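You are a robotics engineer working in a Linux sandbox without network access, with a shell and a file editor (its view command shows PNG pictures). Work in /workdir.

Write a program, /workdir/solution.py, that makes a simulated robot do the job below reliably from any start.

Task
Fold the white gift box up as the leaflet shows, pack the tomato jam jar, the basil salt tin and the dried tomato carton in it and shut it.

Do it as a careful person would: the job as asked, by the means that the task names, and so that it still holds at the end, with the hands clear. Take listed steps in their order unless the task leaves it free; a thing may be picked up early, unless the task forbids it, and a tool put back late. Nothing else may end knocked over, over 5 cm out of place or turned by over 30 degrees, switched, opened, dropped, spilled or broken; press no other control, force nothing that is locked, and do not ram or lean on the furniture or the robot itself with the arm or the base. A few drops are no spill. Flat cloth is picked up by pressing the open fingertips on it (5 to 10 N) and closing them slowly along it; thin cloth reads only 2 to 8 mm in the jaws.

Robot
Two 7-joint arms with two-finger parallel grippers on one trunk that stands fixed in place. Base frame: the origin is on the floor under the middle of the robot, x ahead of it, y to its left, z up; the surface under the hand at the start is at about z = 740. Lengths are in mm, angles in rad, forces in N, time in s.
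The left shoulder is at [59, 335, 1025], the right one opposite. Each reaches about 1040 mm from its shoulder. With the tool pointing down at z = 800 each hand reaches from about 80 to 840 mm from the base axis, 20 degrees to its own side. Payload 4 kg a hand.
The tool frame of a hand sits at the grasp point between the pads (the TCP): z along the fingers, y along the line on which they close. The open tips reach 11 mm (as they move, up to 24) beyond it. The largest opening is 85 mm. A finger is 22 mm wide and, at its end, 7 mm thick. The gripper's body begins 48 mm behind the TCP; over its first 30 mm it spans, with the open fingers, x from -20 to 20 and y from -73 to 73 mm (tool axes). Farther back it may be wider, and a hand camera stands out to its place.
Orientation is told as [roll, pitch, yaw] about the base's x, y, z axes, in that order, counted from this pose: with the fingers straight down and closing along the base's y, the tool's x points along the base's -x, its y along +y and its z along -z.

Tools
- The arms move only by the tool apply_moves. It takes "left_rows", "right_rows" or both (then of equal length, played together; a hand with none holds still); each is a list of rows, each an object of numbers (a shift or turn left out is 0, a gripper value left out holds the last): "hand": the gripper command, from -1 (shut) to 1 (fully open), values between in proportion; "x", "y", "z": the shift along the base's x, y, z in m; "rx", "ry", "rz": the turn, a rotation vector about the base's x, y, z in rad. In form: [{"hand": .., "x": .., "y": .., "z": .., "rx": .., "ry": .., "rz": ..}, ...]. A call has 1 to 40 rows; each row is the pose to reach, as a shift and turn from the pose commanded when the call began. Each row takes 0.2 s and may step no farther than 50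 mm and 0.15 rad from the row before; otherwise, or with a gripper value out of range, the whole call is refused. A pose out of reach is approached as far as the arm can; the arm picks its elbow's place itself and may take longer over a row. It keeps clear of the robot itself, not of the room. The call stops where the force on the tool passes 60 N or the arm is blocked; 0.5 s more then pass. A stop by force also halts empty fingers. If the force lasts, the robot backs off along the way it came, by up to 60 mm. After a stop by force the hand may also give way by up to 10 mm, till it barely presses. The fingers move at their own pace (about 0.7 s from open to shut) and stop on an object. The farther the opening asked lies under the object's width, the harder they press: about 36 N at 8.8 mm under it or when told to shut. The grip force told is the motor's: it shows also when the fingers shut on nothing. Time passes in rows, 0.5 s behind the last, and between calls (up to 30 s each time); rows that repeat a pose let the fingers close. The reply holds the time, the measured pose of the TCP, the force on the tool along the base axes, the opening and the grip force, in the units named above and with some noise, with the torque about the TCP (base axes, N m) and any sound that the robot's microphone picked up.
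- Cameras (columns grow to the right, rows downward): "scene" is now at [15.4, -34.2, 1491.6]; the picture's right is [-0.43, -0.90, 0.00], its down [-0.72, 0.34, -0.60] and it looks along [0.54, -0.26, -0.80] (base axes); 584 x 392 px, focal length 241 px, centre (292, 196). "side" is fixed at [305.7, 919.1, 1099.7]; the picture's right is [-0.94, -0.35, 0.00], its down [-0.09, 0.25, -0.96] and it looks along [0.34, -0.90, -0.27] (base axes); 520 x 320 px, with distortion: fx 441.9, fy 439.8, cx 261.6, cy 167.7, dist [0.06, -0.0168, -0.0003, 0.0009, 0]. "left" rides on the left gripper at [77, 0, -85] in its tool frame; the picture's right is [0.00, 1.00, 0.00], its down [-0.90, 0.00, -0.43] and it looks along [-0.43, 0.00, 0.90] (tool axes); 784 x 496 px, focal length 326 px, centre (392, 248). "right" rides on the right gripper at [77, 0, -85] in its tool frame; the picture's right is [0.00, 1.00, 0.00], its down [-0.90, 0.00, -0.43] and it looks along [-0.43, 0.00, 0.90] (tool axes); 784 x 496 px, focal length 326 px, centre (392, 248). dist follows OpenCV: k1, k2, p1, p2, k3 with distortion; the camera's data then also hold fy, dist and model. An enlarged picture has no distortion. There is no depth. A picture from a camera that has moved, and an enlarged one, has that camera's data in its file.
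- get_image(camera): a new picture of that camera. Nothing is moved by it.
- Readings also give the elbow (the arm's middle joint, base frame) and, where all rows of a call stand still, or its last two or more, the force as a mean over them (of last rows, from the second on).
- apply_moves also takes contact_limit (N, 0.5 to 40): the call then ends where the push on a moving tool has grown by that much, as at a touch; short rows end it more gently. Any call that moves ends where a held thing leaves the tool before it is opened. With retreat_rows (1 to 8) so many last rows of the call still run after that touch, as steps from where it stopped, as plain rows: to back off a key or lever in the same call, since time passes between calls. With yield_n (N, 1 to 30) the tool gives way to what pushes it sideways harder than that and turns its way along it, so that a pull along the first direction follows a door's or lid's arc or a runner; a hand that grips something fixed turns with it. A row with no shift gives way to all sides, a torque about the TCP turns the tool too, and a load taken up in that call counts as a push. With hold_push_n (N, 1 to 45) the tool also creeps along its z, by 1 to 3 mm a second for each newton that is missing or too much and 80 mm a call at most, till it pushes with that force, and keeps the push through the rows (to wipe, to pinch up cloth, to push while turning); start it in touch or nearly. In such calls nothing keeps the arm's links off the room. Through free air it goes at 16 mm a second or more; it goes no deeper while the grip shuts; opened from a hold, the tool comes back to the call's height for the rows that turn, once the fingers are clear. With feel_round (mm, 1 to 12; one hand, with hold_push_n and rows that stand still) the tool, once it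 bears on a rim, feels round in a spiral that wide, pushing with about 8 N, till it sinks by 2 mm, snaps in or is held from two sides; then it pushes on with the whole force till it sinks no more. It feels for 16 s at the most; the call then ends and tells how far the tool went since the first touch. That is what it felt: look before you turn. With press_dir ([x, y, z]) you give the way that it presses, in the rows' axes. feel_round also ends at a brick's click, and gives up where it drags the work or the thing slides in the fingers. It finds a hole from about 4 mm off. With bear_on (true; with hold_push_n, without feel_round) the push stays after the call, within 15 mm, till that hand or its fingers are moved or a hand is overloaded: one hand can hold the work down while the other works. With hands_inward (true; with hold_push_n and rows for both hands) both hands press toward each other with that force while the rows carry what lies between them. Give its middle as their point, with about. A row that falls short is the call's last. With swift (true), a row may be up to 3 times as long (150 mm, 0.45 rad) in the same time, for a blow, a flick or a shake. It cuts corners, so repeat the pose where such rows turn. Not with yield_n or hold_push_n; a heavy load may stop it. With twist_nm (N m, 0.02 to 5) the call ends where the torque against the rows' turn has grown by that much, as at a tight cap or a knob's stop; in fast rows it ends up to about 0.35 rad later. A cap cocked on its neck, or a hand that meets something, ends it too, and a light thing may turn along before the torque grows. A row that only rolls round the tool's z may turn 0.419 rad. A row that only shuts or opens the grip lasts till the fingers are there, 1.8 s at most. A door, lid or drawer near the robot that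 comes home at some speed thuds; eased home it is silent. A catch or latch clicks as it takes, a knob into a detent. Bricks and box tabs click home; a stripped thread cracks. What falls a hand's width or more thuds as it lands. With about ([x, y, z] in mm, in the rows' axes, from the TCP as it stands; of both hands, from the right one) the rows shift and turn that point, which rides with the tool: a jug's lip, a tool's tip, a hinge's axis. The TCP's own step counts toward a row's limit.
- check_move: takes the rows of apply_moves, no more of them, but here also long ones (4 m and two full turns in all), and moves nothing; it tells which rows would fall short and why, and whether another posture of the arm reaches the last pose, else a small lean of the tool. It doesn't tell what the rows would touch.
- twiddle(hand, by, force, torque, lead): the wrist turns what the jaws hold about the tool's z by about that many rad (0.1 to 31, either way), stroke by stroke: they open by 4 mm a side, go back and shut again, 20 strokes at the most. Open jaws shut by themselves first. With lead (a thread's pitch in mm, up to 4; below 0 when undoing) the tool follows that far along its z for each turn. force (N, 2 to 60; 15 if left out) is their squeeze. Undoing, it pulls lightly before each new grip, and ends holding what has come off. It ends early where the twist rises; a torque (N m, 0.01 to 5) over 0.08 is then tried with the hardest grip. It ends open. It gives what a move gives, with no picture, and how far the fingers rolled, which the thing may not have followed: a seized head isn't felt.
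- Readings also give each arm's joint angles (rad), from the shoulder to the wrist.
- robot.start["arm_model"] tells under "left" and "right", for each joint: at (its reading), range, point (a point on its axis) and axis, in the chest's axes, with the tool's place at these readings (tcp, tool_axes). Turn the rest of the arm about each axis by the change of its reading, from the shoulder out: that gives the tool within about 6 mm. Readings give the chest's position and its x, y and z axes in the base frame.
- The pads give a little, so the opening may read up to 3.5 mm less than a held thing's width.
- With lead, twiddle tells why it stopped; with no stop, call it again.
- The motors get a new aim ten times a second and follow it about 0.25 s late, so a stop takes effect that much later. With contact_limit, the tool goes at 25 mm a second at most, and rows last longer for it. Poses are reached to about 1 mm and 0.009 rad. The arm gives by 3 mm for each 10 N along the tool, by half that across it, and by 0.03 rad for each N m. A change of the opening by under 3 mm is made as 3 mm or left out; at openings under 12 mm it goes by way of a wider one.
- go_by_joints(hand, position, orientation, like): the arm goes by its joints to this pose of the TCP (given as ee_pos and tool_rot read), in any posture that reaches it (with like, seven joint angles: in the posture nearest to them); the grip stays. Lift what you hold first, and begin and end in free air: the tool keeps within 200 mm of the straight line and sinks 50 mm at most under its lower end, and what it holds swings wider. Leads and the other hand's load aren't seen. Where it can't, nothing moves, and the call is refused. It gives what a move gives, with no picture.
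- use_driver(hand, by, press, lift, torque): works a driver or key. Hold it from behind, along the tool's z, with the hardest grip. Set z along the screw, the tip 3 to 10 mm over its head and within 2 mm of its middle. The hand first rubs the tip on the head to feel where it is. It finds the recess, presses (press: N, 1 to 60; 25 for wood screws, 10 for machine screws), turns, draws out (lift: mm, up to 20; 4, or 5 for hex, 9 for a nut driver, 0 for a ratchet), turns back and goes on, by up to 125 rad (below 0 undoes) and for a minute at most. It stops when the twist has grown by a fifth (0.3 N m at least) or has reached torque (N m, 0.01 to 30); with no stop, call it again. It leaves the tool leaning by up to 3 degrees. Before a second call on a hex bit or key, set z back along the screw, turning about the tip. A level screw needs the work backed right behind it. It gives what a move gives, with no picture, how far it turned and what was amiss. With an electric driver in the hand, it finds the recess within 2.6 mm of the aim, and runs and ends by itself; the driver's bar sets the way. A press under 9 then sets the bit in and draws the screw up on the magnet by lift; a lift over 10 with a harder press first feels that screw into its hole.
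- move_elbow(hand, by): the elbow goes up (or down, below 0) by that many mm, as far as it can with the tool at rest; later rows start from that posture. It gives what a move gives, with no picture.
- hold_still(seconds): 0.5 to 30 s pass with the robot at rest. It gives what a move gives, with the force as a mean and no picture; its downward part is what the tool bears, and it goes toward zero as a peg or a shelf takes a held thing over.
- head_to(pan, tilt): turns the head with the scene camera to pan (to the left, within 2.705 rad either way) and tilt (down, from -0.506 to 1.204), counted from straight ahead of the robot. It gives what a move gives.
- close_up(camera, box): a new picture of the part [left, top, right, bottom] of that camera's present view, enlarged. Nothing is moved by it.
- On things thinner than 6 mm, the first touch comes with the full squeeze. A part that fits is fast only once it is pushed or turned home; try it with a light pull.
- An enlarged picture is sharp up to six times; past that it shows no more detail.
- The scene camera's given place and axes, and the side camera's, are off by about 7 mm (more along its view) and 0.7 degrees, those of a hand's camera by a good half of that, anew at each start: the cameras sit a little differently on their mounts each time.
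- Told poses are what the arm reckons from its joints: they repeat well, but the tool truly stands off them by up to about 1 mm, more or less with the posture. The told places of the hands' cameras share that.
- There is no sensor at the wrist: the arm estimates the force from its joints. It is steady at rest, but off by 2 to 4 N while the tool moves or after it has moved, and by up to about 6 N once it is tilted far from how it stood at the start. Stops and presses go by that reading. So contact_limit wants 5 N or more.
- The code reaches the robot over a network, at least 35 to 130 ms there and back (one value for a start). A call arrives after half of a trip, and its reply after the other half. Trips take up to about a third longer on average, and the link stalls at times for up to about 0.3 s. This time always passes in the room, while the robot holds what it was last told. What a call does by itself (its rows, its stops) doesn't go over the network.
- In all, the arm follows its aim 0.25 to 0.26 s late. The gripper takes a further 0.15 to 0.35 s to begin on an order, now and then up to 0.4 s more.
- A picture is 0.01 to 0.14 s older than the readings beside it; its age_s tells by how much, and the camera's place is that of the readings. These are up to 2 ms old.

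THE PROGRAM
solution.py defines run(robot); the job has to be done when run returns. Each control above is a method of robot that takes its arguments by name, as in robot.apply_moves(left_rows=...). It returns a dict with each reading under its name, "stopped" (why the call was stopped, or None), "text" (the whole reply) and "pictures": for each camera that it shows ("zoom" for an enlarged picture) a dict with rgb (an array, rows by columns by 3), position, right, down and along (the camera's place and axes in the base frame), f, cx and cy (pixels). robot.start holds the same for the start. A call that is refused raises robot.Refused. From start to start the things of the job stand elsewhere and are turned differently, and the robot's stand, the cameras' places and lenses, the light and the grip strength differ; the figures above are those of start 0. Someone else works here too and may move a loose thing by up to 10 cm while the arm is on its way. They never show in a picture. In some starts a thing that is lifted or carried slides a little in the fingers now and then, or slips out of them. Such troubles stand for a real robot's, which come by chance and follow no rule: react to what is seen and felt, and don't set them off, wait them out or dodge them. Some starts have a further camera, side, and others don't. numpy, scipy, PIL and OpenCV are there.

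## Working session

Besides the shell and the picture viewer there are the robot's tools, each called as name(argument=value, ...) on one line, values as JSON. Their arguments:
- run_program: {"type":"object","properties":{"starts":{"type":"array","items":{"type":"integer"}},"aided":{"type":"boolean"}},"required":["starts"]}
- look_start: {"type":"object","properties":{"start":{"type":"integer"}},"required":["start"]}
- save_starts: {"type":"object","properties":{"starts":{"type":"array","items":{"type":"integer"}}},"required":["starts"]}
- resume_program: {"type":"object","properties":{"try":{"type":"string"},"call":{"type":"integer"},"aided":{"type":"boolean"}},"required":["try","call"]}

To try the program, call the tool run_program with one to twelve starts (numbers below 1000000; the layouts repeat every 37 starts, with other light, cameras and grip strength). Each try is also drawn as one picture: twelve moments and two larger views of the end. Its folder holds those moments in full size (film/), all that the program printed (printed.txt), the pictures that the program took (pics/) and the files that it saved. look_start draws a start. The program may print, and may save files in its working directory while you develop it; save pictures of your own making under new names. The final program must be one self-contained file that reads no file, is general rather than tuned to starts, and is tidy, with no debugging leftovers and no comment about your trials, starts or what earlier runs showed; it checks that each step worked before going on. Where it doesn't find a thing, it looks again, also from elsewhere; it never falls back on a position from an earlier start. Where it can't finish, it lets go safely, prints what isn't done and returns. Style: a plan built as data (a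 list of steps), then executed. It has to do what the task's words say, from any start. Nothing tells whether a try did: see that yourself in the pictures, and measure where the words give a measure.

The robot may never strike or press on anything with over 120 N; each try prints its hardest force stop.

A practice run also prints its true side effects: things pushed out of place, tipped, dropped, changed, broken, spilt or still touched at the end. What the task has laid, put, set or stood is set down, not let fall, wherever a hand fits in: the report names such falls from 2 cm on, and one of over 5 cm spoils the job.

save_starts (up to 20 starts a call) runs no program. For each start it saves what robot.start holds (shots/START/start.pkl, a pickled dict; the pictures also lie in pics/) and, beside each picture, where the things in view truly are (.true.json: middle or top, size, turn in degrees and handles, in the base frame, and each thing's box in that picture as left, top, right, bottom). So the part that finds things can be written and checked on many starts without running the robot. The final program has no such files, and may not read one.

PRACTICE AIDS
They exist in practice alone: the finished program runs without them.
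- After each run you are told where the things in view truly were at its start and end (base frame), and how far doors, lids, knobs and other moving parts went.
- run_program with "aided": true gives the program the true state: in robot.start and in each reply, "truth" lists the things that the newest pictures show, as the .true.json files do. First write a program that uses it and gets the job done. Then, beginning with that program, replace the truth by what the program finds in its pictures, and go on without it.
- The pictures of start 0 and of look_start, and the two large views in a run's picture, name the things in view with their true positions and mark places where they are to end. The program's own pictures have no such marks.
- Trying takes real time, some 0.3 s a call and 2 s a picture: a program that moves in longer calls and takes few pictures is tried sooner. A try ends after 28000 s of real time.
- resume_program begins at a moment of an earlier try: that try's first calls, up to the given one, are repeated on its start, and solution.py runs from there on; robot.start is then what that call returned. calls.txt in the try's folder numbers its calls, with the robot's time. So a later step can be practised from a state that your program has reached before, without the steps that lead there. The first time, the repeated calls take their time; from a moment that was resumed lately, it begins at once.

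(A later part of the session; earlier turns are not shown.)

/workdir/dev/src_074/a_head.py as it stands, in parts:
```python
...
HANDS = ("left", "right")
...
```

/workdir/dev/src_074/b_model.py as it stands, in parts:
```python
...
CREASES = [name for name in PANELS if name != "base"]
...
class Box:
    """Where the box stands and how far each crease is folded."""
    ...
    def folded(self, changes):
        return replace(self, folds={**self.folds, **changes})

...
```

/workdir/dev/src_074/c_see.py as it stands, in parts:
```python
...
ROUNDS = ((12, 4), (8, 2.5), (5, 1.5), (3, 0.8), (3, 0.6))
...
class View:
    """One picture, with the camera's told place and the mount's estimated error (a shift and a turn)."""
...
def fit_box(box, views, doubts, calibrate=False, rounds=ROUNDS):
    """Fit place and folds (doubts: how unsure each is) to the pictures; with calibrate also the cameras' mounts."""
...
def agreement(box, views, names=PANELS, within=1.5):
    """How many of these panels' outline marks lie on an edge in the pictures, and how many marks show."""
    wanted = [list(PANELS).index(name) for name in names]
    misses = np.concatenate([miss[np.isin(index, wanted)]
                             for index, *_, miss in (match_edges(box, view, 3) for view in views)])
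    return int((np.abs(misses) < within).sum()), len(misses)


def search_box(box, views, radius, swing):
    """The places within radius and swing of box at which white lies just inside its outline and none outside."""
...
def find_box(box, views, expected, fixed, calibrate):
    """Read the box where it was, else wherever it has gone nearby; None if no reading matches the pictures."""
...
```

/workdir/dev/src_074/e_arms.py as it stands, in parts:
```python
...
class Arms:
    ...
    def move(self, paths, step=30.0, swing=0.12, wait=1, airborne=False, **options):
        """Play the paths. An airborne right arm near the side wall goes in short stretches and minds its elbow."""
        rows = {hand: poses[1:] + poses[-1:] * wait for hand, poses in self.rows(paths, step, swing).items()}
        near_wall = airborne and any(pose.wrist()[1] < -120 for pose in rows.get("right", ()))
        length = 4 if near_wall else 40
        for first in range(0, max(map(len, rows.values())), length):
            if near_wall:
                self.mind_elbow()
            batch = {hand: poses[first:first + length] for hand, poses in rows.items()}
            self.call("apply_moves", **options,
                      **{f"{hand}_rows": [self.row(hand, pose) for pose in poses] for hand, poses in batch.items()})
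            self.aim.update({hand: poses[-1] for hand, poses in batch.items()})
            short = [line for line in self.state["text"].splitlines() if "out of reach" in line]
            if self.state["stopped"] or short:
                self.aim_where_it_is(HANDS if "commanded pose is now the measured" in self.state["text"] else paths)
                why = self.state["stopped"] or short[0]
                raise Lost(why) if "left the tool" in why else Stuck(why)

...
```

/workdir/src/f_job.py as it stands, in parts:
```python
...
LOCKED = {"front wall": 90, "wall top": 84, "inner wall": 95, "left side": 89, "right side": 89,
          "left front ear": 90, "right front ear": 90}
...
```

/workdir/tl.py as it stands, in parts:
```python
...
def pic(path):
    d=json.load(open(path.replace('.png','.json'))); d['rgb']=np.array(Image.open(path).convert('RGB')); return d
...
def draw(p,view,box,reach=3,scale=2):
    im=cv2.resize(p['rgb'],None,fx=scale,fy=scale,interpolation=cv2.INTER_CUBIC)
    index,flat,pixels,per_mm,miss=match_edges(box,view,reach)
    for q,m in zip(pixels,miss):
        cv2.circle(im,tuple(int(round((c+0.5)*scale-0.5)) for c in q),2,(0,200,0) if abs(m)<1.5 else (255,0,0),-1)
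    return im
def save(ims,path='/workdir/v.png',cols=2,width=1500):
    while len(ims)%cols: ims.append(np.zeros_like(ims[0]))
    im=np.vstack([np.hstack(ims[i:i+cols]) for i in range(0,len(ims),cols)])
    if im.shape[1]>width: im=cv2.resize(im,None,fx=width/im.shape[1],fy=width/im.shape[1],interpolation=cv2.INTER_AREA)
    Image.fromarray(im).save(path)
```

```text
truly, at the end (base frame, mm): white gift box middle [550.0, 169.0, 741.0], turned 90.0 degrees; tomato jam jar middle [566.0, 205.0, 762.0], turned -102.0 degrees; white gift box inside top [548.0, 169.0, 743.0], turned 90.0 degrees; basil salt tin middle [566.0, 134.0, 756.0], turned -20.0 degrees; dried tomato carton middle [503.0, 169.0, 756.0], turned 90.0 degrees; white gift box left lid wing middle [546.0, 88.0, 770.0], turned to 92.5 degrees (shut 90.0, open 0.0); white gift box right lid wing middle [545.0, 250.0, 770.0], turned to 92.3 degrees (shut 90.0, open 0.0); white gift box left side middle [550.0, 83.0, 766.0], turned to 89.7 degrees (shut 90.0, open 0.0); white gift box right side middle [550.0, 256.0, 766.0], turned to 89.3 degrees (shut 90.0, open 0.0); white gift box lid middle [543.0, 169.0, 788.0], turned to 93.3 degrees (shut 90.0, open 0.0); white gift box left back ear middle [472.0, 109.0, 766.0], turned to 89.4 degrees (shut 90.0, open 0.0); white gift box right back ear middle [471.0, 229.0, 766.0], turned to 89.5 degrees (shut 90.0, open 0.0); white gift box right front ear middle [628.0, 227.0, 766.0], turned to 89.6 degrees (shut 90.0, open 0.0); white gift box left front ear middle [629.0, 112.0, 766.0], turned to 89.6 degrees (shut 90.0, open 0.0); white gift box wall top middle [629.0, 170.0, 790.0], turned to 83.9 degrees (shut 90.0, open 0.0); white gift box lid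 flap middle [620.0, 170.0, 768.0], turned to 86.3 degrees (shut 90.0, open 0.0)
truly, parts that move: white gift box right side turns from 90 (shut) to 0 (open) degrees: 0 at the start, 0 to 160.7 on the way, 89.3 at the end; white gift box right back ear turns from 90 (shut) to 0 (open) degrees: 0 at the start, -75.4 to 172 on the way, 89.5 at the end; white gift box back wall turns from 90 (shut) to 0 (open) degrees: -0 at the start, -2.3 to 90.5 on the way, 87.4 at the end; white gift box right front ear turns from 90 (shut) to 0 (open) degrees: -0 at the start, -75.4 to 166.9 on the way, 89.6 at the end; white gift box front wall turns from 90 (shut) to 0 (open) degrees: -0 at the start, -0 to 90.6 on the way, 89.4 at the end; white gift box wall top turns from 90 (shut) to 0 (open) degrees: -0 at the start, -0 to 86.8 on the way, 83.9 at the end; white gift box left side turns from 90 (shut) to 0 (open) degrees: 0 at the start, 0 to 158.7 on the way, 89.7 at the end; white gift box inner wall turns from 90 (shut) to 0 (open) degrees: 0 at the start, 0 to 125 on the way, 95.2 at the end
pack the tomato jam jar: the tomato jam jar isn't between the fingers
The box is folded, packed and shut.

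start 33: the program ran to its end; ended at 748 s after 399 calls; force stops 0; side effects: none; picture: runs/075_start33/film.png
truly, at the start (base frame, mm): white gift box middle [523.0, 63.0, 741.0], turned 85.0 degrees; tomato jam jar middle [679.0, -230.0, 759.0], turned -149.0 degrees; white gift box inside top [522.0, 64.0, 743.0], turned 85.0 degrees; basil salt tin middle [569.0, -176.0, 753.0], turned -86.0 degrees; dried tomato carton middle [483.0, -128.0, 753.0], turned -118.0 degrees; white gift box right back ear middle [428.0, 183.0, 741.0], turned to 0.0 degrees (shut 90.0, open 0.0); white gift box back wall middle [418.0, 73.0, 741.0], turned to -0.0 degrees (shut 90.0, open 0.0); white gift box right side middle [533.0, 174.0, 741.0], turned to 0.0 degrees (shut 90.0, open 0.0); white gift box right lid wing middle [324.0, 182.0, 741.0], turned to 0.0 degrees (shut 90.0, open 0.0); white gift box lid middle [318.0, 82.0, 741.0], turned to 0.0 degrees (shut 90.0, open 0.0); white gift box left back ear middle [409.0, -37.0, 741.0], turned to 0.0 degrees (shut 90.0, open 0.0); white gift box left side middle [514.0, -47.0, 741.0], turned to 0.0 degrees (shut 90.0, open 0.0); white gift box right front ear middle [640.0, 164.0, 741.0], turned to -0.0 degrees (shut 90.0, open 0.0); white gift box left lid wing middle [306.0, -18.0, 741.0], turned to 0.0 degrees (shut 90.0, open 0.0); white gift box front wall middle [629.0, 54.0, 741.0], turned to -0.0 degrees (shut 90.0, open 0.0); white gift box lid flap middle [222.0, 90.0, 741.0], turned to -0.0 degrees (shut 90.0, open 0.0)
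truly, at the end (base frame, mm): white gift box middle [549.0, 170.0, 741.0], turned 90.0 degrees; tomato jam jar middle [566.0, 205.0, 762.0], turned -68.0 degrees; white gift box inside top [547.0, 170.0, 743.0], turned 90.0 degrees; basil salt tin middle [566.0, 133.0, 756.0], turned -12.0 degrees; dried tomato carton middle [503.0, 170.0, 756.0], turned -90.0 degrees; white gift box right lid wing middle [545.0, 251.0, 770.0], turned to 92.8 degrees (shut 90.0, open 0.0); white gift box left lid wing middle [546.0, 89.0, 770.0], turned to 92.7 degrees (shut 90.0, open 0.0); white gift box right side middle [549.0, 256.0, 766.0], turned to 89.3 degrees (shut 90.0, open 0.0); white gift box left side middle [549.0, 83.0, 766.0], turned to 89.6 degrees (shut 90.0, open 0.0); white gift box lid middle [543.0, 170.0, 788.0], turned to 92.6 degrees (shut 90.0, open 0.0); white gift box right back ear middle [470.0, 229.0, 766.0], turned to 89.5 degrees (shut 90.0, open 0.0); white gift box left back ear middle [471.0, 110.0, 766.0], turned to 90.2 degrees (shut 90.0, open 0.0); white gift box right front ear middle [627.0, 227.0, 766.0], turned to 89.6 degrees (shut 90.0, open 0.0); white gift box left front ear middle [628.0, 112.0, 766.0], turned to 89.6 degrees (shut 90.0, open 0.0); white gift box wall top middle [627.0, 170.0, 790.0], turned to 82.2 degrees (shut 90.0, open 0.0); white gift box lid flap middle [620.0, 170.0, 767.0], turned to 87.4 degrees (shut 90.0, open 0.0)
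truly, parts that move: white gift box right back ear turns from 90 (shut) to 0 (open) degrees: 0 at the start, -77.6 to 170.6 on the way, 89.5 at the end; white gift box back wall turns from 90 (shut) to 0 (open) degrees: -0 at the start, -1.2 to 90.5 on the way, 88.5 at the end; white gift box right side turns from 90 (shut) to 0 (open) degrees: 0 at the start, 0 to 161 on the way, 89.3 at the end; white gift box right lid wing turns from 90 (shut) to 0 (open) degrees: 0 at the start, 0 to 172 on the way, 92.8 at the end; white gift box lid turns from 90 (shut) to 0 (open) degrees: 0 at the start, -1.1 to 92.6 on the way, 92.6 at the end; white gift box left back ear turns from 90 (shut) to 0 (open) degrees: 0 at the start, -70.4 to 172 on the way, 90.2 at the end; white gift box left side turns from 90 (shut) to 0 (open) degrees: 0 at the start, 0 to 159.8 on the way, 89.6 at the end; white gift box right front ear turns from 90 (shut) to 0 (open) degrees: -0 at the start, -77.6 to 165.6 on the way, 89.6 at the end
The box is folded, packed and shut.

start 34: the program ran to its end; ended at 810 s after 425 calls; force stops 0; side effects: none; picture: runs/075_start34/film.png
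truly, at the start (base frame, mm): white gift box middle [569.0, 91.0, 741.0], turned -45.0 degrees; tomato jam jar middle [651.0, -225.0, 759.0], turned 95.0 degrees; white gift box inside top [570.0, 92.0, 743.0], turned -45.0 degrees; basil salt tin middle [765.0, -172.0, 753.0], turned -79.0 degrees; dried tomato carton middle [773.0, -355.0, 753.0], turned -49.0 degrees; white gift box left front ear middle [415.0, 92.0, 741.0], turned to -0.0 degrees (shut 90.0, open 0.0); white gift box left side middle [490.0, 168.0, 741.0], turned to 0.0 degrees (shut 90.0, open 0.0); white gift box front wall middle [495.0, 15.0, 741.0], turned to -0.0 degrees (shut 90.0, open 0.0); white gift box wall top middle [476.0, -4.0, 741.0], turned to -0.0 degrees (shut 90.0, open 0.0); white gift box inner wall middle [457.0, -23.0, 741.0], turned to 0.0 degrees (shut 90.0, open 0.0); white gift box right front ear middle [572.0, -63.0, 741.0], turned to -0.0 degrees (shut 90.0, open 0.0); white gift box left back ear middle [564.0, 243.0, 741.0], turned to 0.0 degrees (shut 90.0, open 0.0); white gift box back wall middle [643.0, 166.0, 741.0], turned to -0.0 degrees (shut 90.0, open 0.0); white gift box right side middle [648.0, 13.0, 741.0], turned to 0.0 degrees (shut 90.0, open 0.0); white gift box right back ear middle [721.0, 89.0, 741.0], turned to 0.0 degrees (shut 90.0, open 0.0); white gift box left lid wing middle [644.0, 311.0, 741.0], turned to 0.0 degrees (shut 90.0, open 0.0)
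truly, at the end (base frame, mm): white gift box middle [549.0, 170.0, 741.0], turned 90.0 degrees; tomato jam jar middle [565.0, 206.0, 762.0], turned 173.0 degrees; white gift box inside top [547.0, 170.0, 743.0], turned 90.0 degrees; basil salt tin middle [565.0, 135.0, 756.0], turned -23.0 degrees; dried tomato carton middle [502.0, 172.0, 756.0], turned 90.0 degrees; white gift box right lid wing middle [545.0, 251.0, 770.0], turned to 92.5 degrees (shut 90.0, open 0.0); white gift box left lid wing middle [545.0, 88.0, 770.0], turned to 92.3 degrees (shut 90.0, open 0.0); white gift box right side middle [549.0, 256.0, 766.0], turned to 89.3 degrees (shut 90.0, open 0.0); white gift box left side middle [549.0, 83.0, 766.0], turned to 89.8 degrees (shut 90.0, open 0.0); white gift box lid middle [542.0, 170.0, 789.0], turned to 93.2 degrees (shut 90.0, open 0.0); white gift box right back ear middle [471.0, 230.0, 766.0], turned to 90.2 degrees (shut 90.0, open 0.0); white gift box left back ear middle [471.0, 110.0, 766.0], turned to 90.3 degrees (shut 90.0, open 0.0); white gift box right front ear middle [628.0, 227.0, 766.0], turned to 89.6 degrees (shut 90.0, open 0.0); white gift box left front ear middle [627.0, 112.0, 766.0], turned to 89.6 degrees (shut 90.0, open 0.0); white gift box wall top middle [628.0, 170.0, 790.0], turned to 85.7 degrees (shut 90.0, open 0.0); white gift box lid flap middle [619.0, 170.0, 768.0], turned to 86.5 degrees (shut 90.0, open 0.0)
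truly, parts that move: white gift box left front ear turns from 90 (shut) to 0 (open) degrees: -0 at the start, -71.7 to 167.1 on the way, 89.6 at the end; white gift box left side turns from 90 (shut) to 0 (open) degrees: 0 at the start, 0 to 159.9 on the way, 89.8 at the end; white gift box front wall turns from 90 (shut) to 0 (open) degrees: -0 at the start, -0 to 90.6 on the way, 89.4 at the end; white gift box wall top turns from 90 (shut) to 0 (open) degrees: -0 at the start, -0 to 90.4 on the way, 85.7 at the end; white gift box inner wall turns from 90 (shut) to 0 (open) degrees: 0 at the start, 0 to 128.7 on the way, 93.4 at the end; white gift box right front ear turns from 90 (shut) to 0 (open) degrees: -0 at the start, -77.2 to 165 on the way, 89.6 at the end; white gift box left back ear turns from 90 (shut) to 0 (open) degrees: 0 at the start, -71.7 to 172 on the way, 90.3 at the end; white gift box back wall turns from 90 (shut) to 0 (open) degrees: -0 at the start, -2.5 to 90.5 on the way, 87.5 at the end
The box is folded, packed and shut.

start 35: the program ran to its end; ended at 779 s after 420 calls; force stops 0; side effects: none; picture: runs/075_start35/film.png
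truly, at the start (base frame, mm): white gift box middle [516.0, -141.0, 741.0], turned 55.0 degrees; tomato jam jar middle [775.0, -231.0, 759.0], turned 58.0 degrees; white gift box inside top [514.0, -140.0, 743.0], turned 55.0 degrees; basil salt tin middle [827.0, -312.0, 753.0], turned 84.0 degrees; dried tomato carton middle [589.0, -380.0, 753.0], turned -81.0 degrees; white gift box right lid wing middle [401.0, 61.0, 741.0], turned to 0.0 degrees (shut 90.0, open 0.0); white gift box lid middle [346.0, -23.0, 741.0], turned to 0.0 degrees (shut 90.0, open 0.0); white gift box lid flap middle [267.0, 31.0, 741.0], turned to 0.0 degrees (shut 90.0, open 0.0); white gift box right back ear middle [492.0, 10.0, 741.0], turned to 0.0 degrees (shut 90.0, open 0.0); white gift box back wall middle [429.0, -80.0, 741.0], turned to -0.0 degrees (shut 90.0, open 0.0); white gift box left lid wing middle [286.0, -104.0, 741.0], turned to 0.0 degrees (shut 90.0, open 0.0); white gift box left back ear middle [366.0, -172.0, 741.0], turned to 0.0 degrees (shut 90.0, open 0.0); white gift box left front ear middle [541.0, -293.0, 741.0], turned to -0.0 degrees (shut 90.0, open 0.0); white gift box right side middle [579.0, -49.0, 741.0], turned to 0.0 degrees (shut 90.0, open 0.0); white gift box left side middle [453.0, -232.0, 741.0], turned to 0.0 degrees (shut 90.0, open 0.0); white gift box front wall middle [603.0, -201.0, 741.0], turned to -0.0 degrees (shut 90.0, open 0.0)
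truly, at the end (base frame, mm): white gift box middle [550.0, 170.0, 741.0], turned 90.0 degrees; tomato jam jar middle [566.0, 208.0, 762.0], turned 140.0 degrees; white gift box inside top [549.0, 170.0, 743.0], turned 90.0 degrees; basil salt tin middle [567.0, 138.0, 756.0], turned -168.0 degrees; dried tomato carton middle [503.0, 170.0, 756.0], turned 90.0 degrees; white gift box right lid wing middle [546.0, 251.0, 771.0], turned to 92.9 degrees (shut 90.0, open 0.0); white gift box left lid wing middle [547.0, 89.0, 771.0], turned to 92.5 degrees (shut 90.0, open 0.0); white gift box right side middle [550.0, 257.0, 766.0], turned to 89.2 degrees (shut 90.0, open 0.0); white gift box left side middle [551.0, 83.0, 766.0], turned to 89.9 degrees (shut 90.0, open 0.0); white gift box lid middle [544.0, 170.0, 789.0], turned to 92.3 degrees (shut 90.0, open 0.0); white gift box right back ear middle [472.0, 229.0, 766.0], turned to 89.4 degrees (shut 90.0, open 0.0); white gift box right front ear middle [629.0, 228.0, 766.0], turned to 89.6 degrees (shut 90.0, open 0.0); white gift box left back ear middle [473.0, 110.0, 765.0], turned to 90.3 degrees (shut 90.0, open 0.0); white gift box wall top middle [629.0, 170.0, 790.0], turned to 81.9 degrees (shut 90.0, open 0.0); white gift box left front ear middle [629.0, 113.0, 766.0], turned to 89.6 degrees (shut 90.0, open 0.0); white gift box lid flap middle [621.0, 170.0, 769.0], turned to 87.4 degrees (shut 90.0, open 0.0)
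truly, parts that move: white gift box right lid wing turns from 90 (shut) to 0 (open) degrees: 0 at the start, 0 to 172 on the way, 92.9 at the end; white gift box lid turns from 90 (shut) to 0 (open) degrees: 0 at the start, -1 to 92.3 on the way, 92.3 at the end; white gift box lid flap turns from 90 (shut) to 0 (open) degrees: 0 at the start, 0 to 105.4 on the way, 87.4 at the end; white gift box right back ear turns from 90 (shut) to 0 (open) degrees: 0 at the start, -76.3 to 172 on the way, 89.4 at the end; white gift box back wall turns from 90 (shut) to 0 (open) degrees: -0 at the start, -1.2 to 90.5 on the way, 87.8 at the end; white gift box left lid wing turns from 90 (shut) to 0 (open) degrees: 0 at the start, 0 to 172 on the way, 92.5 at the end; white gift box left back ear turns from 90 (shut) to 0 (open) degrees: 0 at the start, -64.9 to 172 on the way, 90.3 at the end; white gift box left front ear turns from 90 (shut) to 0 (open) degrees: -0 at the start, -65 to 166.8 on the way, 89.6 at the end
fold the back wall: stopped in row 11 (right hand): the held thing left the tool; the commanded pose is now the measured one
The box is folded, packed and shut.

start 36: the program ran to its end; ended at 773 s after 414 calls; force stops 0; side effects: none; picture: runs/075_start36/film.png
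truly, at the start (base frame, mm): white gift box middle [560.0, 132.0, 741.0], turned 101.0 degrees; tomato jam jar middle [841.0, -119.0, 759.0], turned -154.0 degrees; white gift box inside top [558.0, 132.0, 743.0], turned 101.0 degrees; basil salt tin middle [600.0, -131.0, 753.0], turned 80.0 degrees; dried tomato carton middle [697.0, -90.0, 753.0], turned 118.0 degrees; white gift box right side middle [539.0, 241.0, 741.0], turned to 0.0 degrees (shut 90.0, open 0.0); white gift box right back ear middle [436.0, 220.0, 741.0], turned to 0.0 degrees (shut 90.0, open 0.0); white gift box back wall middle [456.0, 112.0, 741.0], turned to -0.0 degrees (shut 90.0, open 0.0); white gift box right front ear middle [644.0, 261.0, 741.0], turned to -0.0 degrees (shut 90.0, open 0.0); white gift box right lid wing middle [335.0, 191.0, 741.0], turned to 0.0 degrees (shut 90.0, open 0.0); white gift box front wall middle [664.0, 153.0, 741.0], turned to -0.0 degrees (shut 90.0, open 0.0); white gift box lid middle [358.0, 93.0, 741.0], turned to -0.0 degrees (shut 90.0, open 0.0); white gift box wall top middle [691.0, 158.0, 741.0], turned to -0.0 degrees (shut 90.0, open 0.0); white gift box left back ear middle [478.0, 4.0, 741.0], turned to 0.0 degrees (shut 90.0, open 0.0); white gift box left side middle [581.0, 24.0, 741.0], turned to -0.0 degrees (shut 90.0, open 0.0); white gift box inner wall middle [717.0, 163.0, 741.0], turned to 0.0 degrees (shut 90.0, open 0.0)
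truly, at the end (base frame, mm): white gift box middle [549.0, 169.0, 741.0], turned 90.0 degrees; tomato jam jar middle [566.0, 205.0, 762.0], turned -101.0 degrees; white gift box inside top [547.0, 169.0, 743.0], turned 90.0 degrees; basil salt tin middle [565.0, 132.0, 756.0], turned 128.0 degrees; dried tomato carton middle [502.0, 169.0, 756.0], turned 90.0 degrees; white gift box right lid wing middle [545.0, 250.0, 770.0], turned to 92.3 degrees (shut 90.0, open 0.0); white gift box left lid wing middle [545.0, 88.0, 770.0], turned to 92.2 degrees (shut 90.0, open 0.0); white gift box right side middle [549.0, 256.0, 766.0], turned to 89.2 degrees (shut 90.0, open 0.0); white gift box left side middle [549.0, 82.0, 766.0], turned to 89.5 degrees (shut 90.0, open 0.0); white gift box lid middle [542.0, 169.0, 789.0], turned to 92.8 degrees (shut 90.0, open 0.0); white gift box right back ear middle [471.0, 229.0, 766.0], turned to 89.4 degrees (shut 90.0, open 0.0); white gift box left back ear middle [471.0, 109.0, 766.0], turned to 90.2 degrees (shut 90.0, open 0.0); white gift box right front ear middle [627.0, 226.0, 766.0], turned to 89.6 degrees (shut 90.0, open 0.0); white gift box left front ear middle [627.0, 111.0, 766.0], turned to 89.6 degrees (shut 90.0, open 0.0); white gift box wall top middle [627.0, 169.0, 790.0], turned to 81.2 degrees (shut 90.0, open 0.0); white gift box lid flap middle [619.0, 169.0, 768.0], turned to 87.0 degrees (shut 90.0, open 0.0)
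truly, parts that move: white gift box right side turns from 90 (shut) to 0 (open) degrees: 0 at the start, 0 to 160.8 on the way, 89.2 at the end; white gift box right back ear turns from 90 (shut) to 0 (open) degrees: 0 at the start, -76.4 to 172 on the way, 89.4 at the end; white gift box back wall turns from 90 (shut) to 0 (open) degrees: -0 at the start, -1.4 to 90.5 on the way, 87.8 at the end; white gift box right front ear turns from 90 (shut) to 0 (open) degrees: -0 at the start, -76.5 to 165.8 on the way, 89.6 at the end; white gift box right lid wing turns from 90 (shut) to 0 (open) degrees: 0 at the start, 0 to 172 on the way, 92.3 at the end; white gift box front wall turns from 90 (shut) to 0 (open) degrees: -0 at the start, -0 to 90.5 on the way, 89.5 at the end; white gift box lid turns from 90 (shut) to 0 (open) degrees: -0 at the start, -1.2 to 92.8 on the way, 92.8 at the end; white gift box wall top turns from 90 (shut) to 0 (open) degrees: -0 at the start, -0 to 85.1 on the way, 81.2 at the end
The box is folded, packed and shut.
```

```bash
cd /workdir; cp solution.py dev/solution_075.py; cp -r src dev/src_075; ls runs/075_start27 runs/075_start27/film; python3 - <<'P'
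from PIL import Image
print(Image.open('/workdir/runs/075_start27/film.png').size)
P
head -5 runs/075_start27/calls.txt | cut -c1-200
```

```text
runs/075_start27:
calls.txt
film
film.png
pics
printed.txt
solution.py

runs/075_start27/film:
00_0s.png
01_18s.png
02_65s.png
03_86s.png
04_132s.png
05_176s.png
06_247s.png
07_309s.png
08_439s.png
09_542s.png
10_712s.png
11_779s.png
(1280, 1000)
1 0.1 s get_image
2 0.2 s get_image
3 0.2 s get_image
4 9.1 s go_by_joints
5 16.5 s go_by_joints
```

View /workdir/runs/075_start35/film.png

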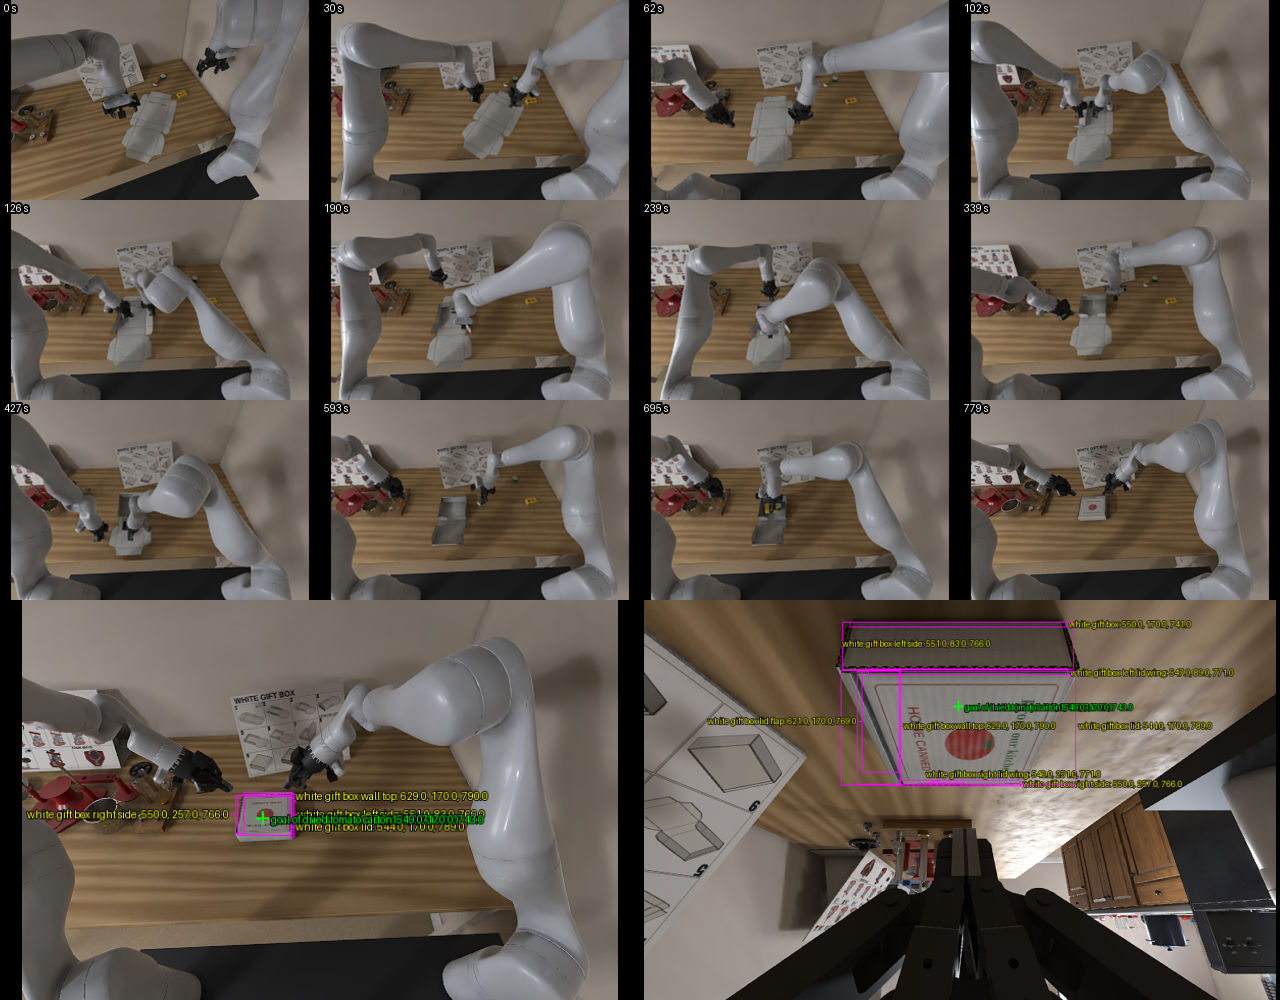

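```bash
cd /workdir; python3 - <<'P'
from PIL import Image, ImageDraw
import glob
sheet=Image.new('RGB',(5*320,2*2*170))
for i,s in enumerate(range(27,37)):
    pics=sorted(glob.glob(f'runs/075_start{s}/pics/*_right.png'))
    for j,p in enumerate((pics[-2],pics[-1])):
        im=Image.open(p).convert('RGB').crop((110,0,670,298)).resize((320,170))
        ImageDraw.Draw(im).text((3,3),f'{s} {"before lid" if j==0 else "end"}',fill='yellow')
        sheet.paste(im,((i%5)*320,((i//5)*2+j)*170))
sheet.save('sheet075.png')
P
for s in 27 35; do echo $s; grep -n "get_image" runs/075_start$s/calls.txt | awk 'NR%2==1{printf "%s(%s) ", $1,$2}' | sed 's/[0-9]*://g' | cut -c1-900; echo; done; ls runs/075_start27/pics | grep png | tr '\n' ' ' | cut -c1-1500
```

```text
27
1(0.1) 3(0.2) 12(29.5) 21(46.7) 24(51.0) 27(56.7) 30(65.2) 56(99.4) 82(131.9) 89(150.1) 96(167.5) 108(202.2) 132(257.6) 139(273.4) 146(289.3) 162(313.1) 178(363.2) 204(402.3) 231(438.6) 261(488.7) 275(525.5) 289(561.1) 300(579.9) 308(589.9) 328(622.4) 336(632.2) 357(666.0) 361(674.1) 385(712.5) 415(778.6) 

35
1(0.1) 3(0.3) 12(28.4) 22(48.2) 29(58.1) 32(62.4) 35(68.2) 38(76.7) 63(109.7) 89(143.1) 96(161.4) 103(179.0) 115(217.0) 139(273.6) 146(289.5) 153(305.4) 168(330.1) 181(364.4) 197(418.3) 223(459.6) 250(496.8) 280(547.8) 291(565.5) 299(575.6) 321(604.9) 324(612.6) 333(623.9) 356(660.1) 363(668.7) 389(709.6) 419(778.8) 

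000_left.png 000_right.png 000_scene.png 000_side.png 001_left.png 002_right.png 003_scene.png 009_scene.png 015_left.png 016_right.png 026_left.png 027_right.png 030_left.png 031_right.png 034_left.png 035_right.png 038_left.png 039_right.png 069_left.png 070_right.png 100_left.png 101_right.png 108_left.png 109_right.png 117_left.png 118_right.png 132_left.png 133_right.png 160_left.png 161_right.png 168_left.png 169_right.png 176_left.png 177_right.png 194_left.png 195_right.png 212_left.png 213_right.png 240_left.png 241_right.png 269_left.png 270_right.png 301_left.png 302_right.png 316_left.png 317_right.png 331_left.png 332_right.png 343_left.png 344_right.png 351_right.png 370_right.png 372_left.png 373_right.png 380_right.png 400_right.png 402_left.png 403_right.png 407_right.png 429_right.png 432_left.png 433_right.png 463_left.png 464_right.png 
```

View /workdir/sheet075.png

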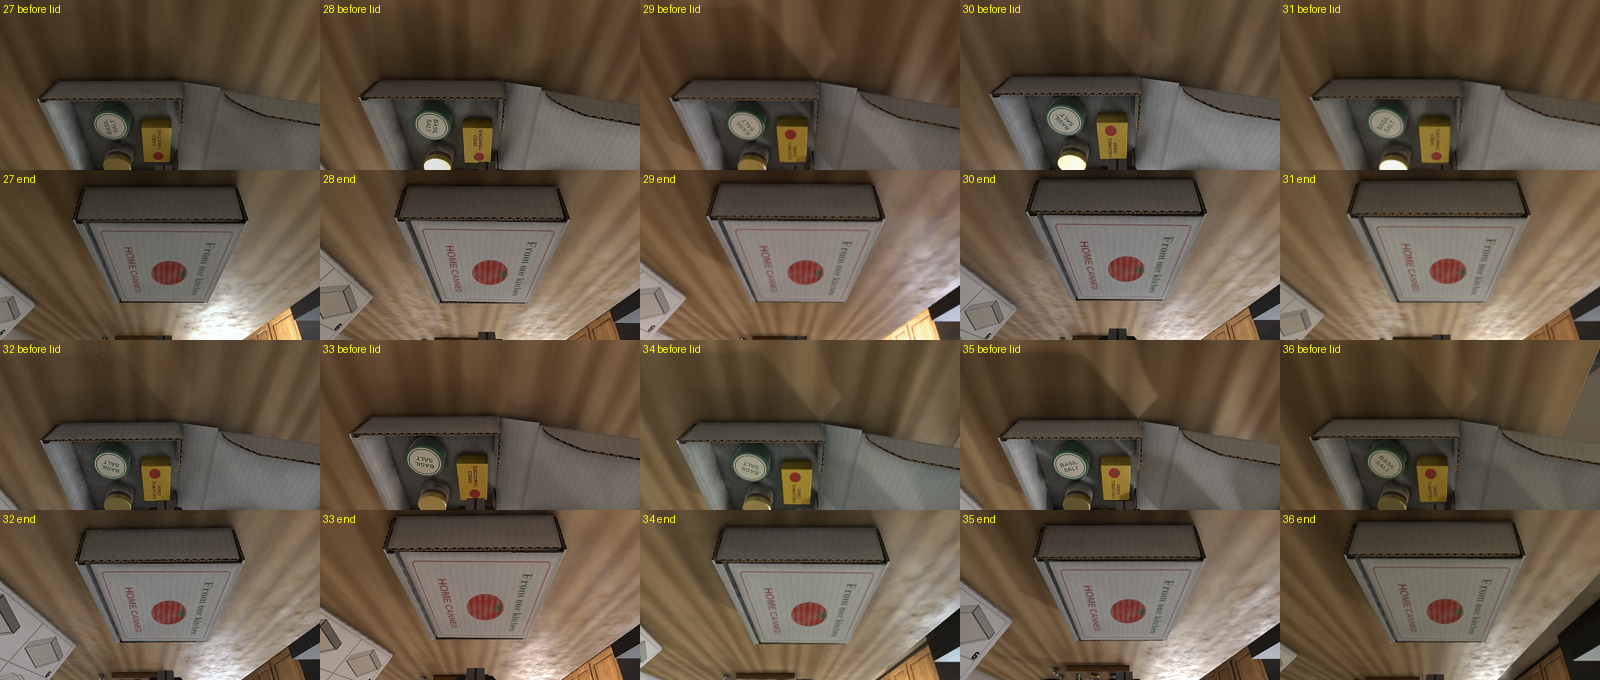

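```bash
cd /workdir; sed -n 180,198p runs/075_start35/calls.txt | tr '\n' ';' | cut -c1-900; echo; sed -n 161,180p runs/075_start27/calls.txt | tr '\n' ';'; echo; sed -n 231,291p runs/075_start27/calls.txt | sed 's/apply_moves//' | tr '\n' ';'; echo; cat tl.py | head -40; python3 - <<'P'
from PIL import Image, ImageDraw
import glob
sheet=Image.new('RGB',(1568,2*330))
for i,n in enumerate(('270_right','302_right','317_right','332_right')):
    im=Image.open(f'runs/075_start27/pics/{n}.png').convert('RGB').crop((0,0,784,330))
    ImageDraw.Draw(im).text((3,3),n,fill='yellow')
    sheet.paste(im,((i%2)*784,(i//2)*330))
sheet.save('sheet27.png')
P
grep -h "crease the flap" runs/068_*/steps.txt runs/074_*/steps.txt | cut -c1-110
```

```text
180 364.3 s apply_moves;181 364.4 s get_image;182 364.4 s get_image;183 376.6 s apply_moves;184 378.5 s apply_moves;185 379.9 s apply_moves;186 380.9 s apply_moves;187 384.2 s apply_moves;188 388.0 s apply_moves;189 391.2 s apply_moves;190 396.1 s apply_moves;191 401.1 s apply_moves;192 404.0 s apply_moves;193 405.2 s apply_moves;194 407.7 s apply_moves;195 416.3 s apply_moves;196 418.3 s apply_moves;197 418.3 s get_image;198 418.4 s get_image;

161 313.1 s apply_moves;162 313.1 s get_image;163 313.2 s get_image;164 322.1 s apply_moves;165 324.1 s apply_moves;166 325.4 s apply_moves;167 326.6 s apply_moves;168 329.9 s apply_moves;169 333.6 s apply_moves;170 336.8 s apply_moves;171 341.7 s apply_moves;172 346.7 s apply_moves;173 348.9 s apply_moves;174 350.1 s apply_moves;175 352.7 s apply_moves;176 361.2 s apply_moves;177 363.2 s apply_moves;178 363.2 s get_image;179 363.3 s get_image;180 369.5 s apply_moves;
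231 438.6 s get_image;232 438.7 s get_image;233 449.0 s ;234 450.9 s ;235 452.7 s ;236 454.0 s ;237 455.4 s ;238 456.9 s ;239 458.7 s ;240 459.8 s ;241 460.6 s ;242 461.5 s ;243 462.3 s ;244 463.0 s ;245 463.8 s ;246 464.5 s ;247 465.3 s ;248 466.0 s ;249 466.8 s ;250 467.5 s ;251 468.3 s ;252 469.1 s ;253 469.8 s ;254 470.6 s ;255 472.9 s ;256 473.9 s ;257 475.8 s ;258 478.4 s ;259 486.9 s ;260 488.7 s ;261 488.7 s get_image;262 488.8 s get_image;263 499.3 s ;264 501.4 s ;265 503.2 s ;266 504.5 s ;267 505.9 s ;268 507.2 s ;269 509.9 s ;270 511.3 s ;271 512.2 s ;272 514.2 s ;273 523.5 s ;274 525.5 s ;275 525.5 s get_image;276 525.6 s get_image;277 536.7 s ;278 538.8 s ;279 540.7 s ;280 542.0 s ;281 543.2 s ;282 544.5 s ;283 546.5 s ;284 547.9 s ;285 548.8 s ;286 550.8 s ;287 559.3 s ;288 561.1 s ;289 561.1 s get_image;290 561.2 s get_image;291 565.2 s ;
import pickle,json,glob,sys,os,numpy as np,cv2,time
from PIL import Image
src="".join(open(f).read() for f in sorted(glob.glob('/workdir/src/[a-i]_*.py')))
exec(src)
def pic(path):
    d=json.load(open(path.replace('.png','.json'))); d['rgb']=np.array(Image.open(path).convert('RGB')); return d
def rundir(r): return glob.glob(f'/workdir/runs/{r[0]:03d}_start{r[1]}' if isinstance(r,tuple) else f'/workdir/runs/{int(r):03d}_*')[0]
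def log(r): return pickle.load(open(rundir(r)+'/log.pkl','rb'))
def pics(r):
    """list of (n, camera, pose, folds, goods, path)"""
    L=[e for e in log(r) if e[0]=='pic']
    P=sorted(glob.glob(rundir(r)+'/pics/*.png'),key=lambda p:int(os.path.basename(p).split('_')[0]))
    return L,P[-len(L):]
def draw(p,view,box,reach=3,scale=2):
    im=cv2.resize(p['rgb'],None,fx=scale,fy=scale,interpolation=cv2.INTER_CUBIC)
    index,flat,pixels,per_mm,miss=match_edges(box,view,reach)
    for q,m in zip(pixels,miss):
        cv2.circle(im,tuple(int(round((c+0.5)*scale-0.5)) for c in q),2,(0,200,0) if abs(m)<1.5 else (255,0,0),-1)
    return im
def save(ims,path='/workdir/v.png',cols=2,width=1500):
    while len(ims)%cols: ims.append(np.zeros_like(ims[0]))
    im=np.vstack([np.hstack(ims[i:i+cols]) for i in range(0,len(ims),cols)])
    if im.shape[1]>width: im=cv2.resize(im,None,fx=width/im.shape[1],fy=width/im.shape[1],interpolation=cv2.INTER_AREA)
    Image.fromarray(im).save(path)
230 t=499 crease the flap x1  look 622,172,89.5 FL=62 err -0.9,0.5,-0.5 FL:62!56 ag359/444
226 t=518 crease the flap x1  look 670,172,90.2 FL=57 err -0.5,1.3,0.2 ag398/433
215 t=465 crease the flap x1  look 570,171,89.4 FL=66 err -1.4,0.6,-0.6 FL:66!54 ag370/443
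224 t=496 crease the flap x1  look 672,172,89.5 FL=57 err -1.4,0.7,-0.5 FL:57!50 ag395/457
239 t=529 crease the flap x1  look 619,172,90.2 FL=62 err -1.0,0.6,0.2 FL:62!54 ag375/433
228 t=503 crease the flap x1  look 570,171,90.3 FL=66 err 0.9,0.6,0.3 FL:66!56 ag355/435
235 t=514 crease the flap x1  look 567,172,89.3 FL=61 err -2.8,0.5,-0.7 FL:61!54 ag368/446
231 t=530 crease the flap x1  look 569,171,89.4 FL=58 err -0.5,0.1,0.4 FL:58!52 ag383/445
219 t=501 crease the flap x1  look 567,171,89.4 FL=68 err -1.0,1.2,-0.6 FL:68!55 ag352/429
280 t=618 crease the flap x1  look 568,170,89.4 FL=59 err -0.7,0.0,0.4 FL:59!53 ag383/444
276 t=601 crease the flap x1  look 567,171,90.6 FL=67 err -0.1,1.9,0.6 FL:67!56 ag375/436
227 t=498 crease the flap x1  look 569,170,89.3 FL=61 err -1.6,0.3,-0.7 FL:61!55 ag376/432
267 t=519 crease the flap x1  look 621,171,90.5 FL=59 err 0.6,1.2,0.5 ag352/438
269 t=534 crease the flap x1  look 569,172,90.8 FL=61 err -0.4,0.9,0.8 ag364/447
272 t=537 crease the flap x1  look 620,170,90.2 FL=59 err -0.6,0.7,0.2 ag393/449
260 t=501 crease the flap x1  look 567,170,90.4 FL=64 err -0.5,0.6,0.4 FL:64!55 ag384/437
260 t=500 crease the flap x1  look 570,171,90.0 FL=63 err -0.5,0.7,-0.0 FL:63!55 ag381/434
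291 t=547 crease the flap x1  look 568,171,89.9 FL=64 err -1.1,0.5,-0.1 FL:64!55 ag376/427
271 t=533 crease the flap x1  look 569,171,89.6 FL=59 err -1.0,0.5,-0.4 ag387/436
258 t=500 crease the flap x1  look 571,172,88.7 FL=63 err -1.4,0.8,-0.3 FL:63!55 ag371/435
283 t=559 crease the flap x1  look 571,171,89.8 FL=60 err -0.1,0.8,-0.2 FL:60!54 ag370/436
295 t=555 crease the flap x1  look 569,173,90.9 FL=63 err 0.2,2.1,0.9 FL:63!54 ag397/433
287 t=565 crease the flap x1  look 619,169,91.1 FL=60 err -1.7,0.1,1.1 FL:60!54 ag377/442
259 t=511 crease the flap x1  look 569,172,89.6 FL=64 err -1.4,0.4,-0.4 FL:64!55 ag348/446
```

View /workdir/sheet27.png

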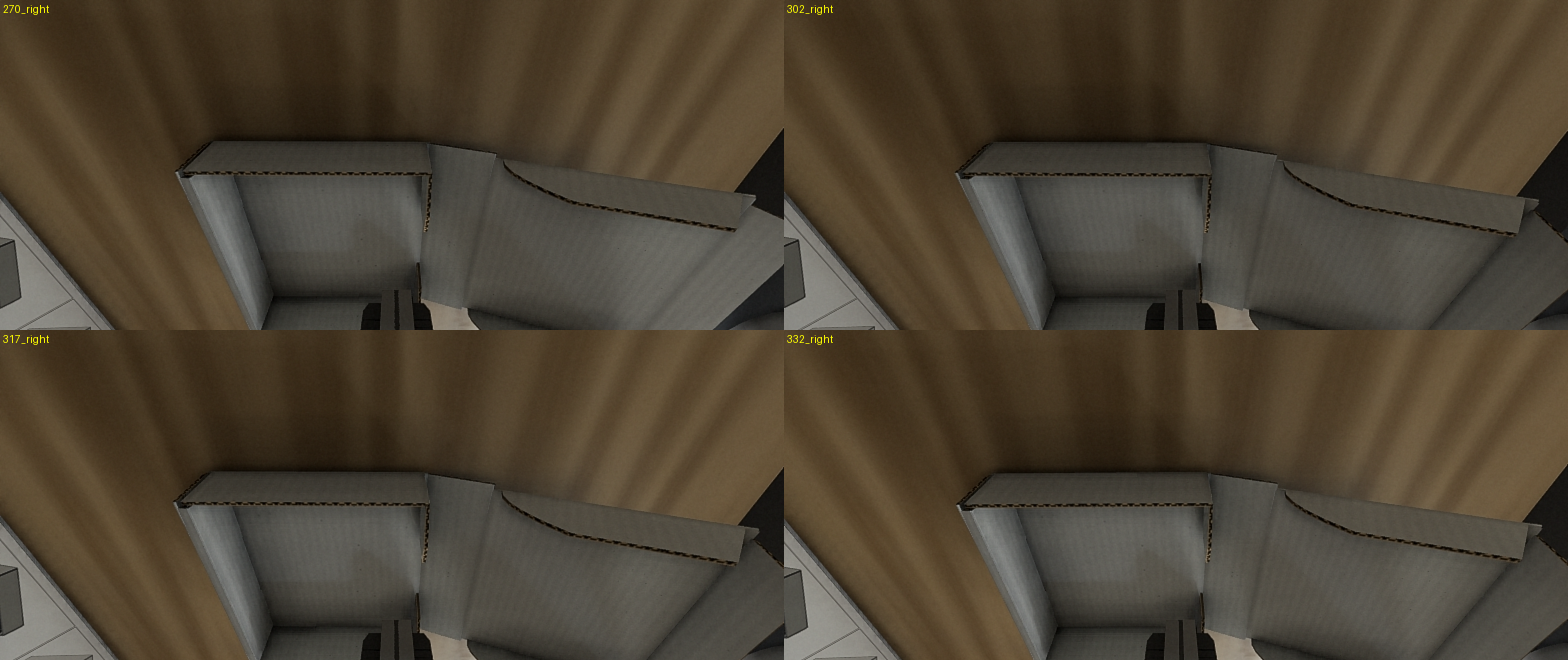

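```bash
cd /workdir; cat > t6.py <<'P'
from tl import *
D='runs/075_start27/pics/'
mounts={h:np.zeros(6) for h in HANDS}
def V(*ns): 
    out=[]
    for n in ns:
        p=glob.glob(D+f'{n:03d}_*.png')[0]; cam=p.split('_')[-1][:-4]; q=pic(p); v=View(cam,q,mounts[cam]); v.p=q; out.append(v)
    return out
box=search_box(Box(485,175,90),V(26,27),60,20)[0]
box=fit_box(box,V(26,27),{},calibrate=True)
box=fit_box(box,V(30,31,34,35,38,39),{},calibrate=True,rounds=ROUNDS[:1]+ROUNDS)
box=Box(570,171,90).folded({**LOCKED,'left back ear':92,'right back ear':92,'back wall':20,'lid':0,'left wing':92,'right wing':92})
box=find_box(box,V(269,270),{'right wing':92},LOCKED,False)
def show(b): print(round(b.x,1),round(b.y,1),round(b.yaw,1),{k:round(b.folds[k],1) for k in ('back wall','lid','flap','left wing','right wing')})
show(box)
ims=[]
for ns in ((301,302),(316,317),(331,332)):
    vs=V(*ns); prev=box
    f=fit_box(prev.folded({'flap':50}),vs,{n:8 for n in CREASES if n not in LOCKED and (n=='flap' or abs(prev.folds[n])>5)}); print('first fit'); show(f); print(agreement(f,vs,['flap']))
    box=find_box(prev,vs,{'flap':50},LOCKED,False); show(box); print(agreement(box,vs,['flap']),agreement(box,vs))
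    print([(a,agreement(box.folded({'flap':a}),vs,['flap'],2.0)) for a in range(0,100,8)])
    if ns[0]==301: ims=[draw(v.p,v,box,scale=1)[:400] for v in vs]
save(ims,width=1568)
P
python3 t6.py
```

```text
565.0 172.0 89.5 {'back wall': np.float64(19.2), 'lid': 0, 'flap': 0.0, 'left wing': np.float64(94.1), 'right wing': np.float64(95.6)}
first fit
567.0 172.2 89.3 {'back wall': np.float64(22.1), 'lid': 0, 'flap': np.float64(68.7), 'left wing': np.float64(92.2), 'right wing': np.float64(90.7)}
(29, 62)
566.9 172.1 89.2 {'back wall': np.float64(22.1), 'lid': 0, 'flap': np.float64(69.3), 'left wing': np.float64(92.2), 'right wing': np.float64(90.7)}
(28, 62) (345, 431)
[(0, (26, 57)), (8, (27, 56)), (16, (7, 56)), (24, (8, 56)), (32, (7, 56)), (40, (9, 58)), (48, (14, 61)), (56, (9, 64)), (64, (24, 64)), (72, (29, 64)), (80, (4, 69)), (88, (1, 72)), (96, (1, 72))]
first fit
567.8 172.8 89.6 {'back wall': np.float64(21.8), 'lid': 0, 'flap': np.float64(67.8), 'left wing': np.float64(92.4), 'right wing': np.float64(90.9)}
(29, 61)
567.8 172.8 89.6 {'back wall': np.float64(21.8), 'lid': 0, 'flap': np.float64(68.5), 'left wing': np.float64(92.3), 'right wing': np.float64(90.9)}
(29, 62) (356, 432)
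[(0, (12, 56)), (8, (27, 55)), (16, (9, 55)), (24, (7, 55)), (32, (8, 56)), (40, (10, 57)), (48, (12, 58)), (56, (5, 60)), (64, (28, 63)), (72, (28, 62)), (80, (5, 66)), (88, (1, 70)), (96, (1, 73))]
first fit
568.4 172.8 89.9 {'back wall': np.float64(21.4), 'lid': 0, 'flap': np.float64(67.1), 'left wing': np.float64(92.5), 'right wing': np.float64(91.2)}
(28, 63)
568.4 172.8 89.8 {'back wall': np.float64(21.6), 'lid': 0, 'flap': np.float64(6.1), 'left wing': np.float64(92.4), 'right wing': np.float64(90.7)}
(28, 56) (367, 427)
[(0, (8, 57)), (8, (29, 56)), (16, (8, 55)), (24, (7, 55)), (32, (9, 56)), (40, (10, 57)), (48, (12, 59)), (56, (9, 61)), (64, (30, 65)), (72, (29, 65)), (80, (3, 68)), (88, (1, 74)), (96, (1, 73))]
```

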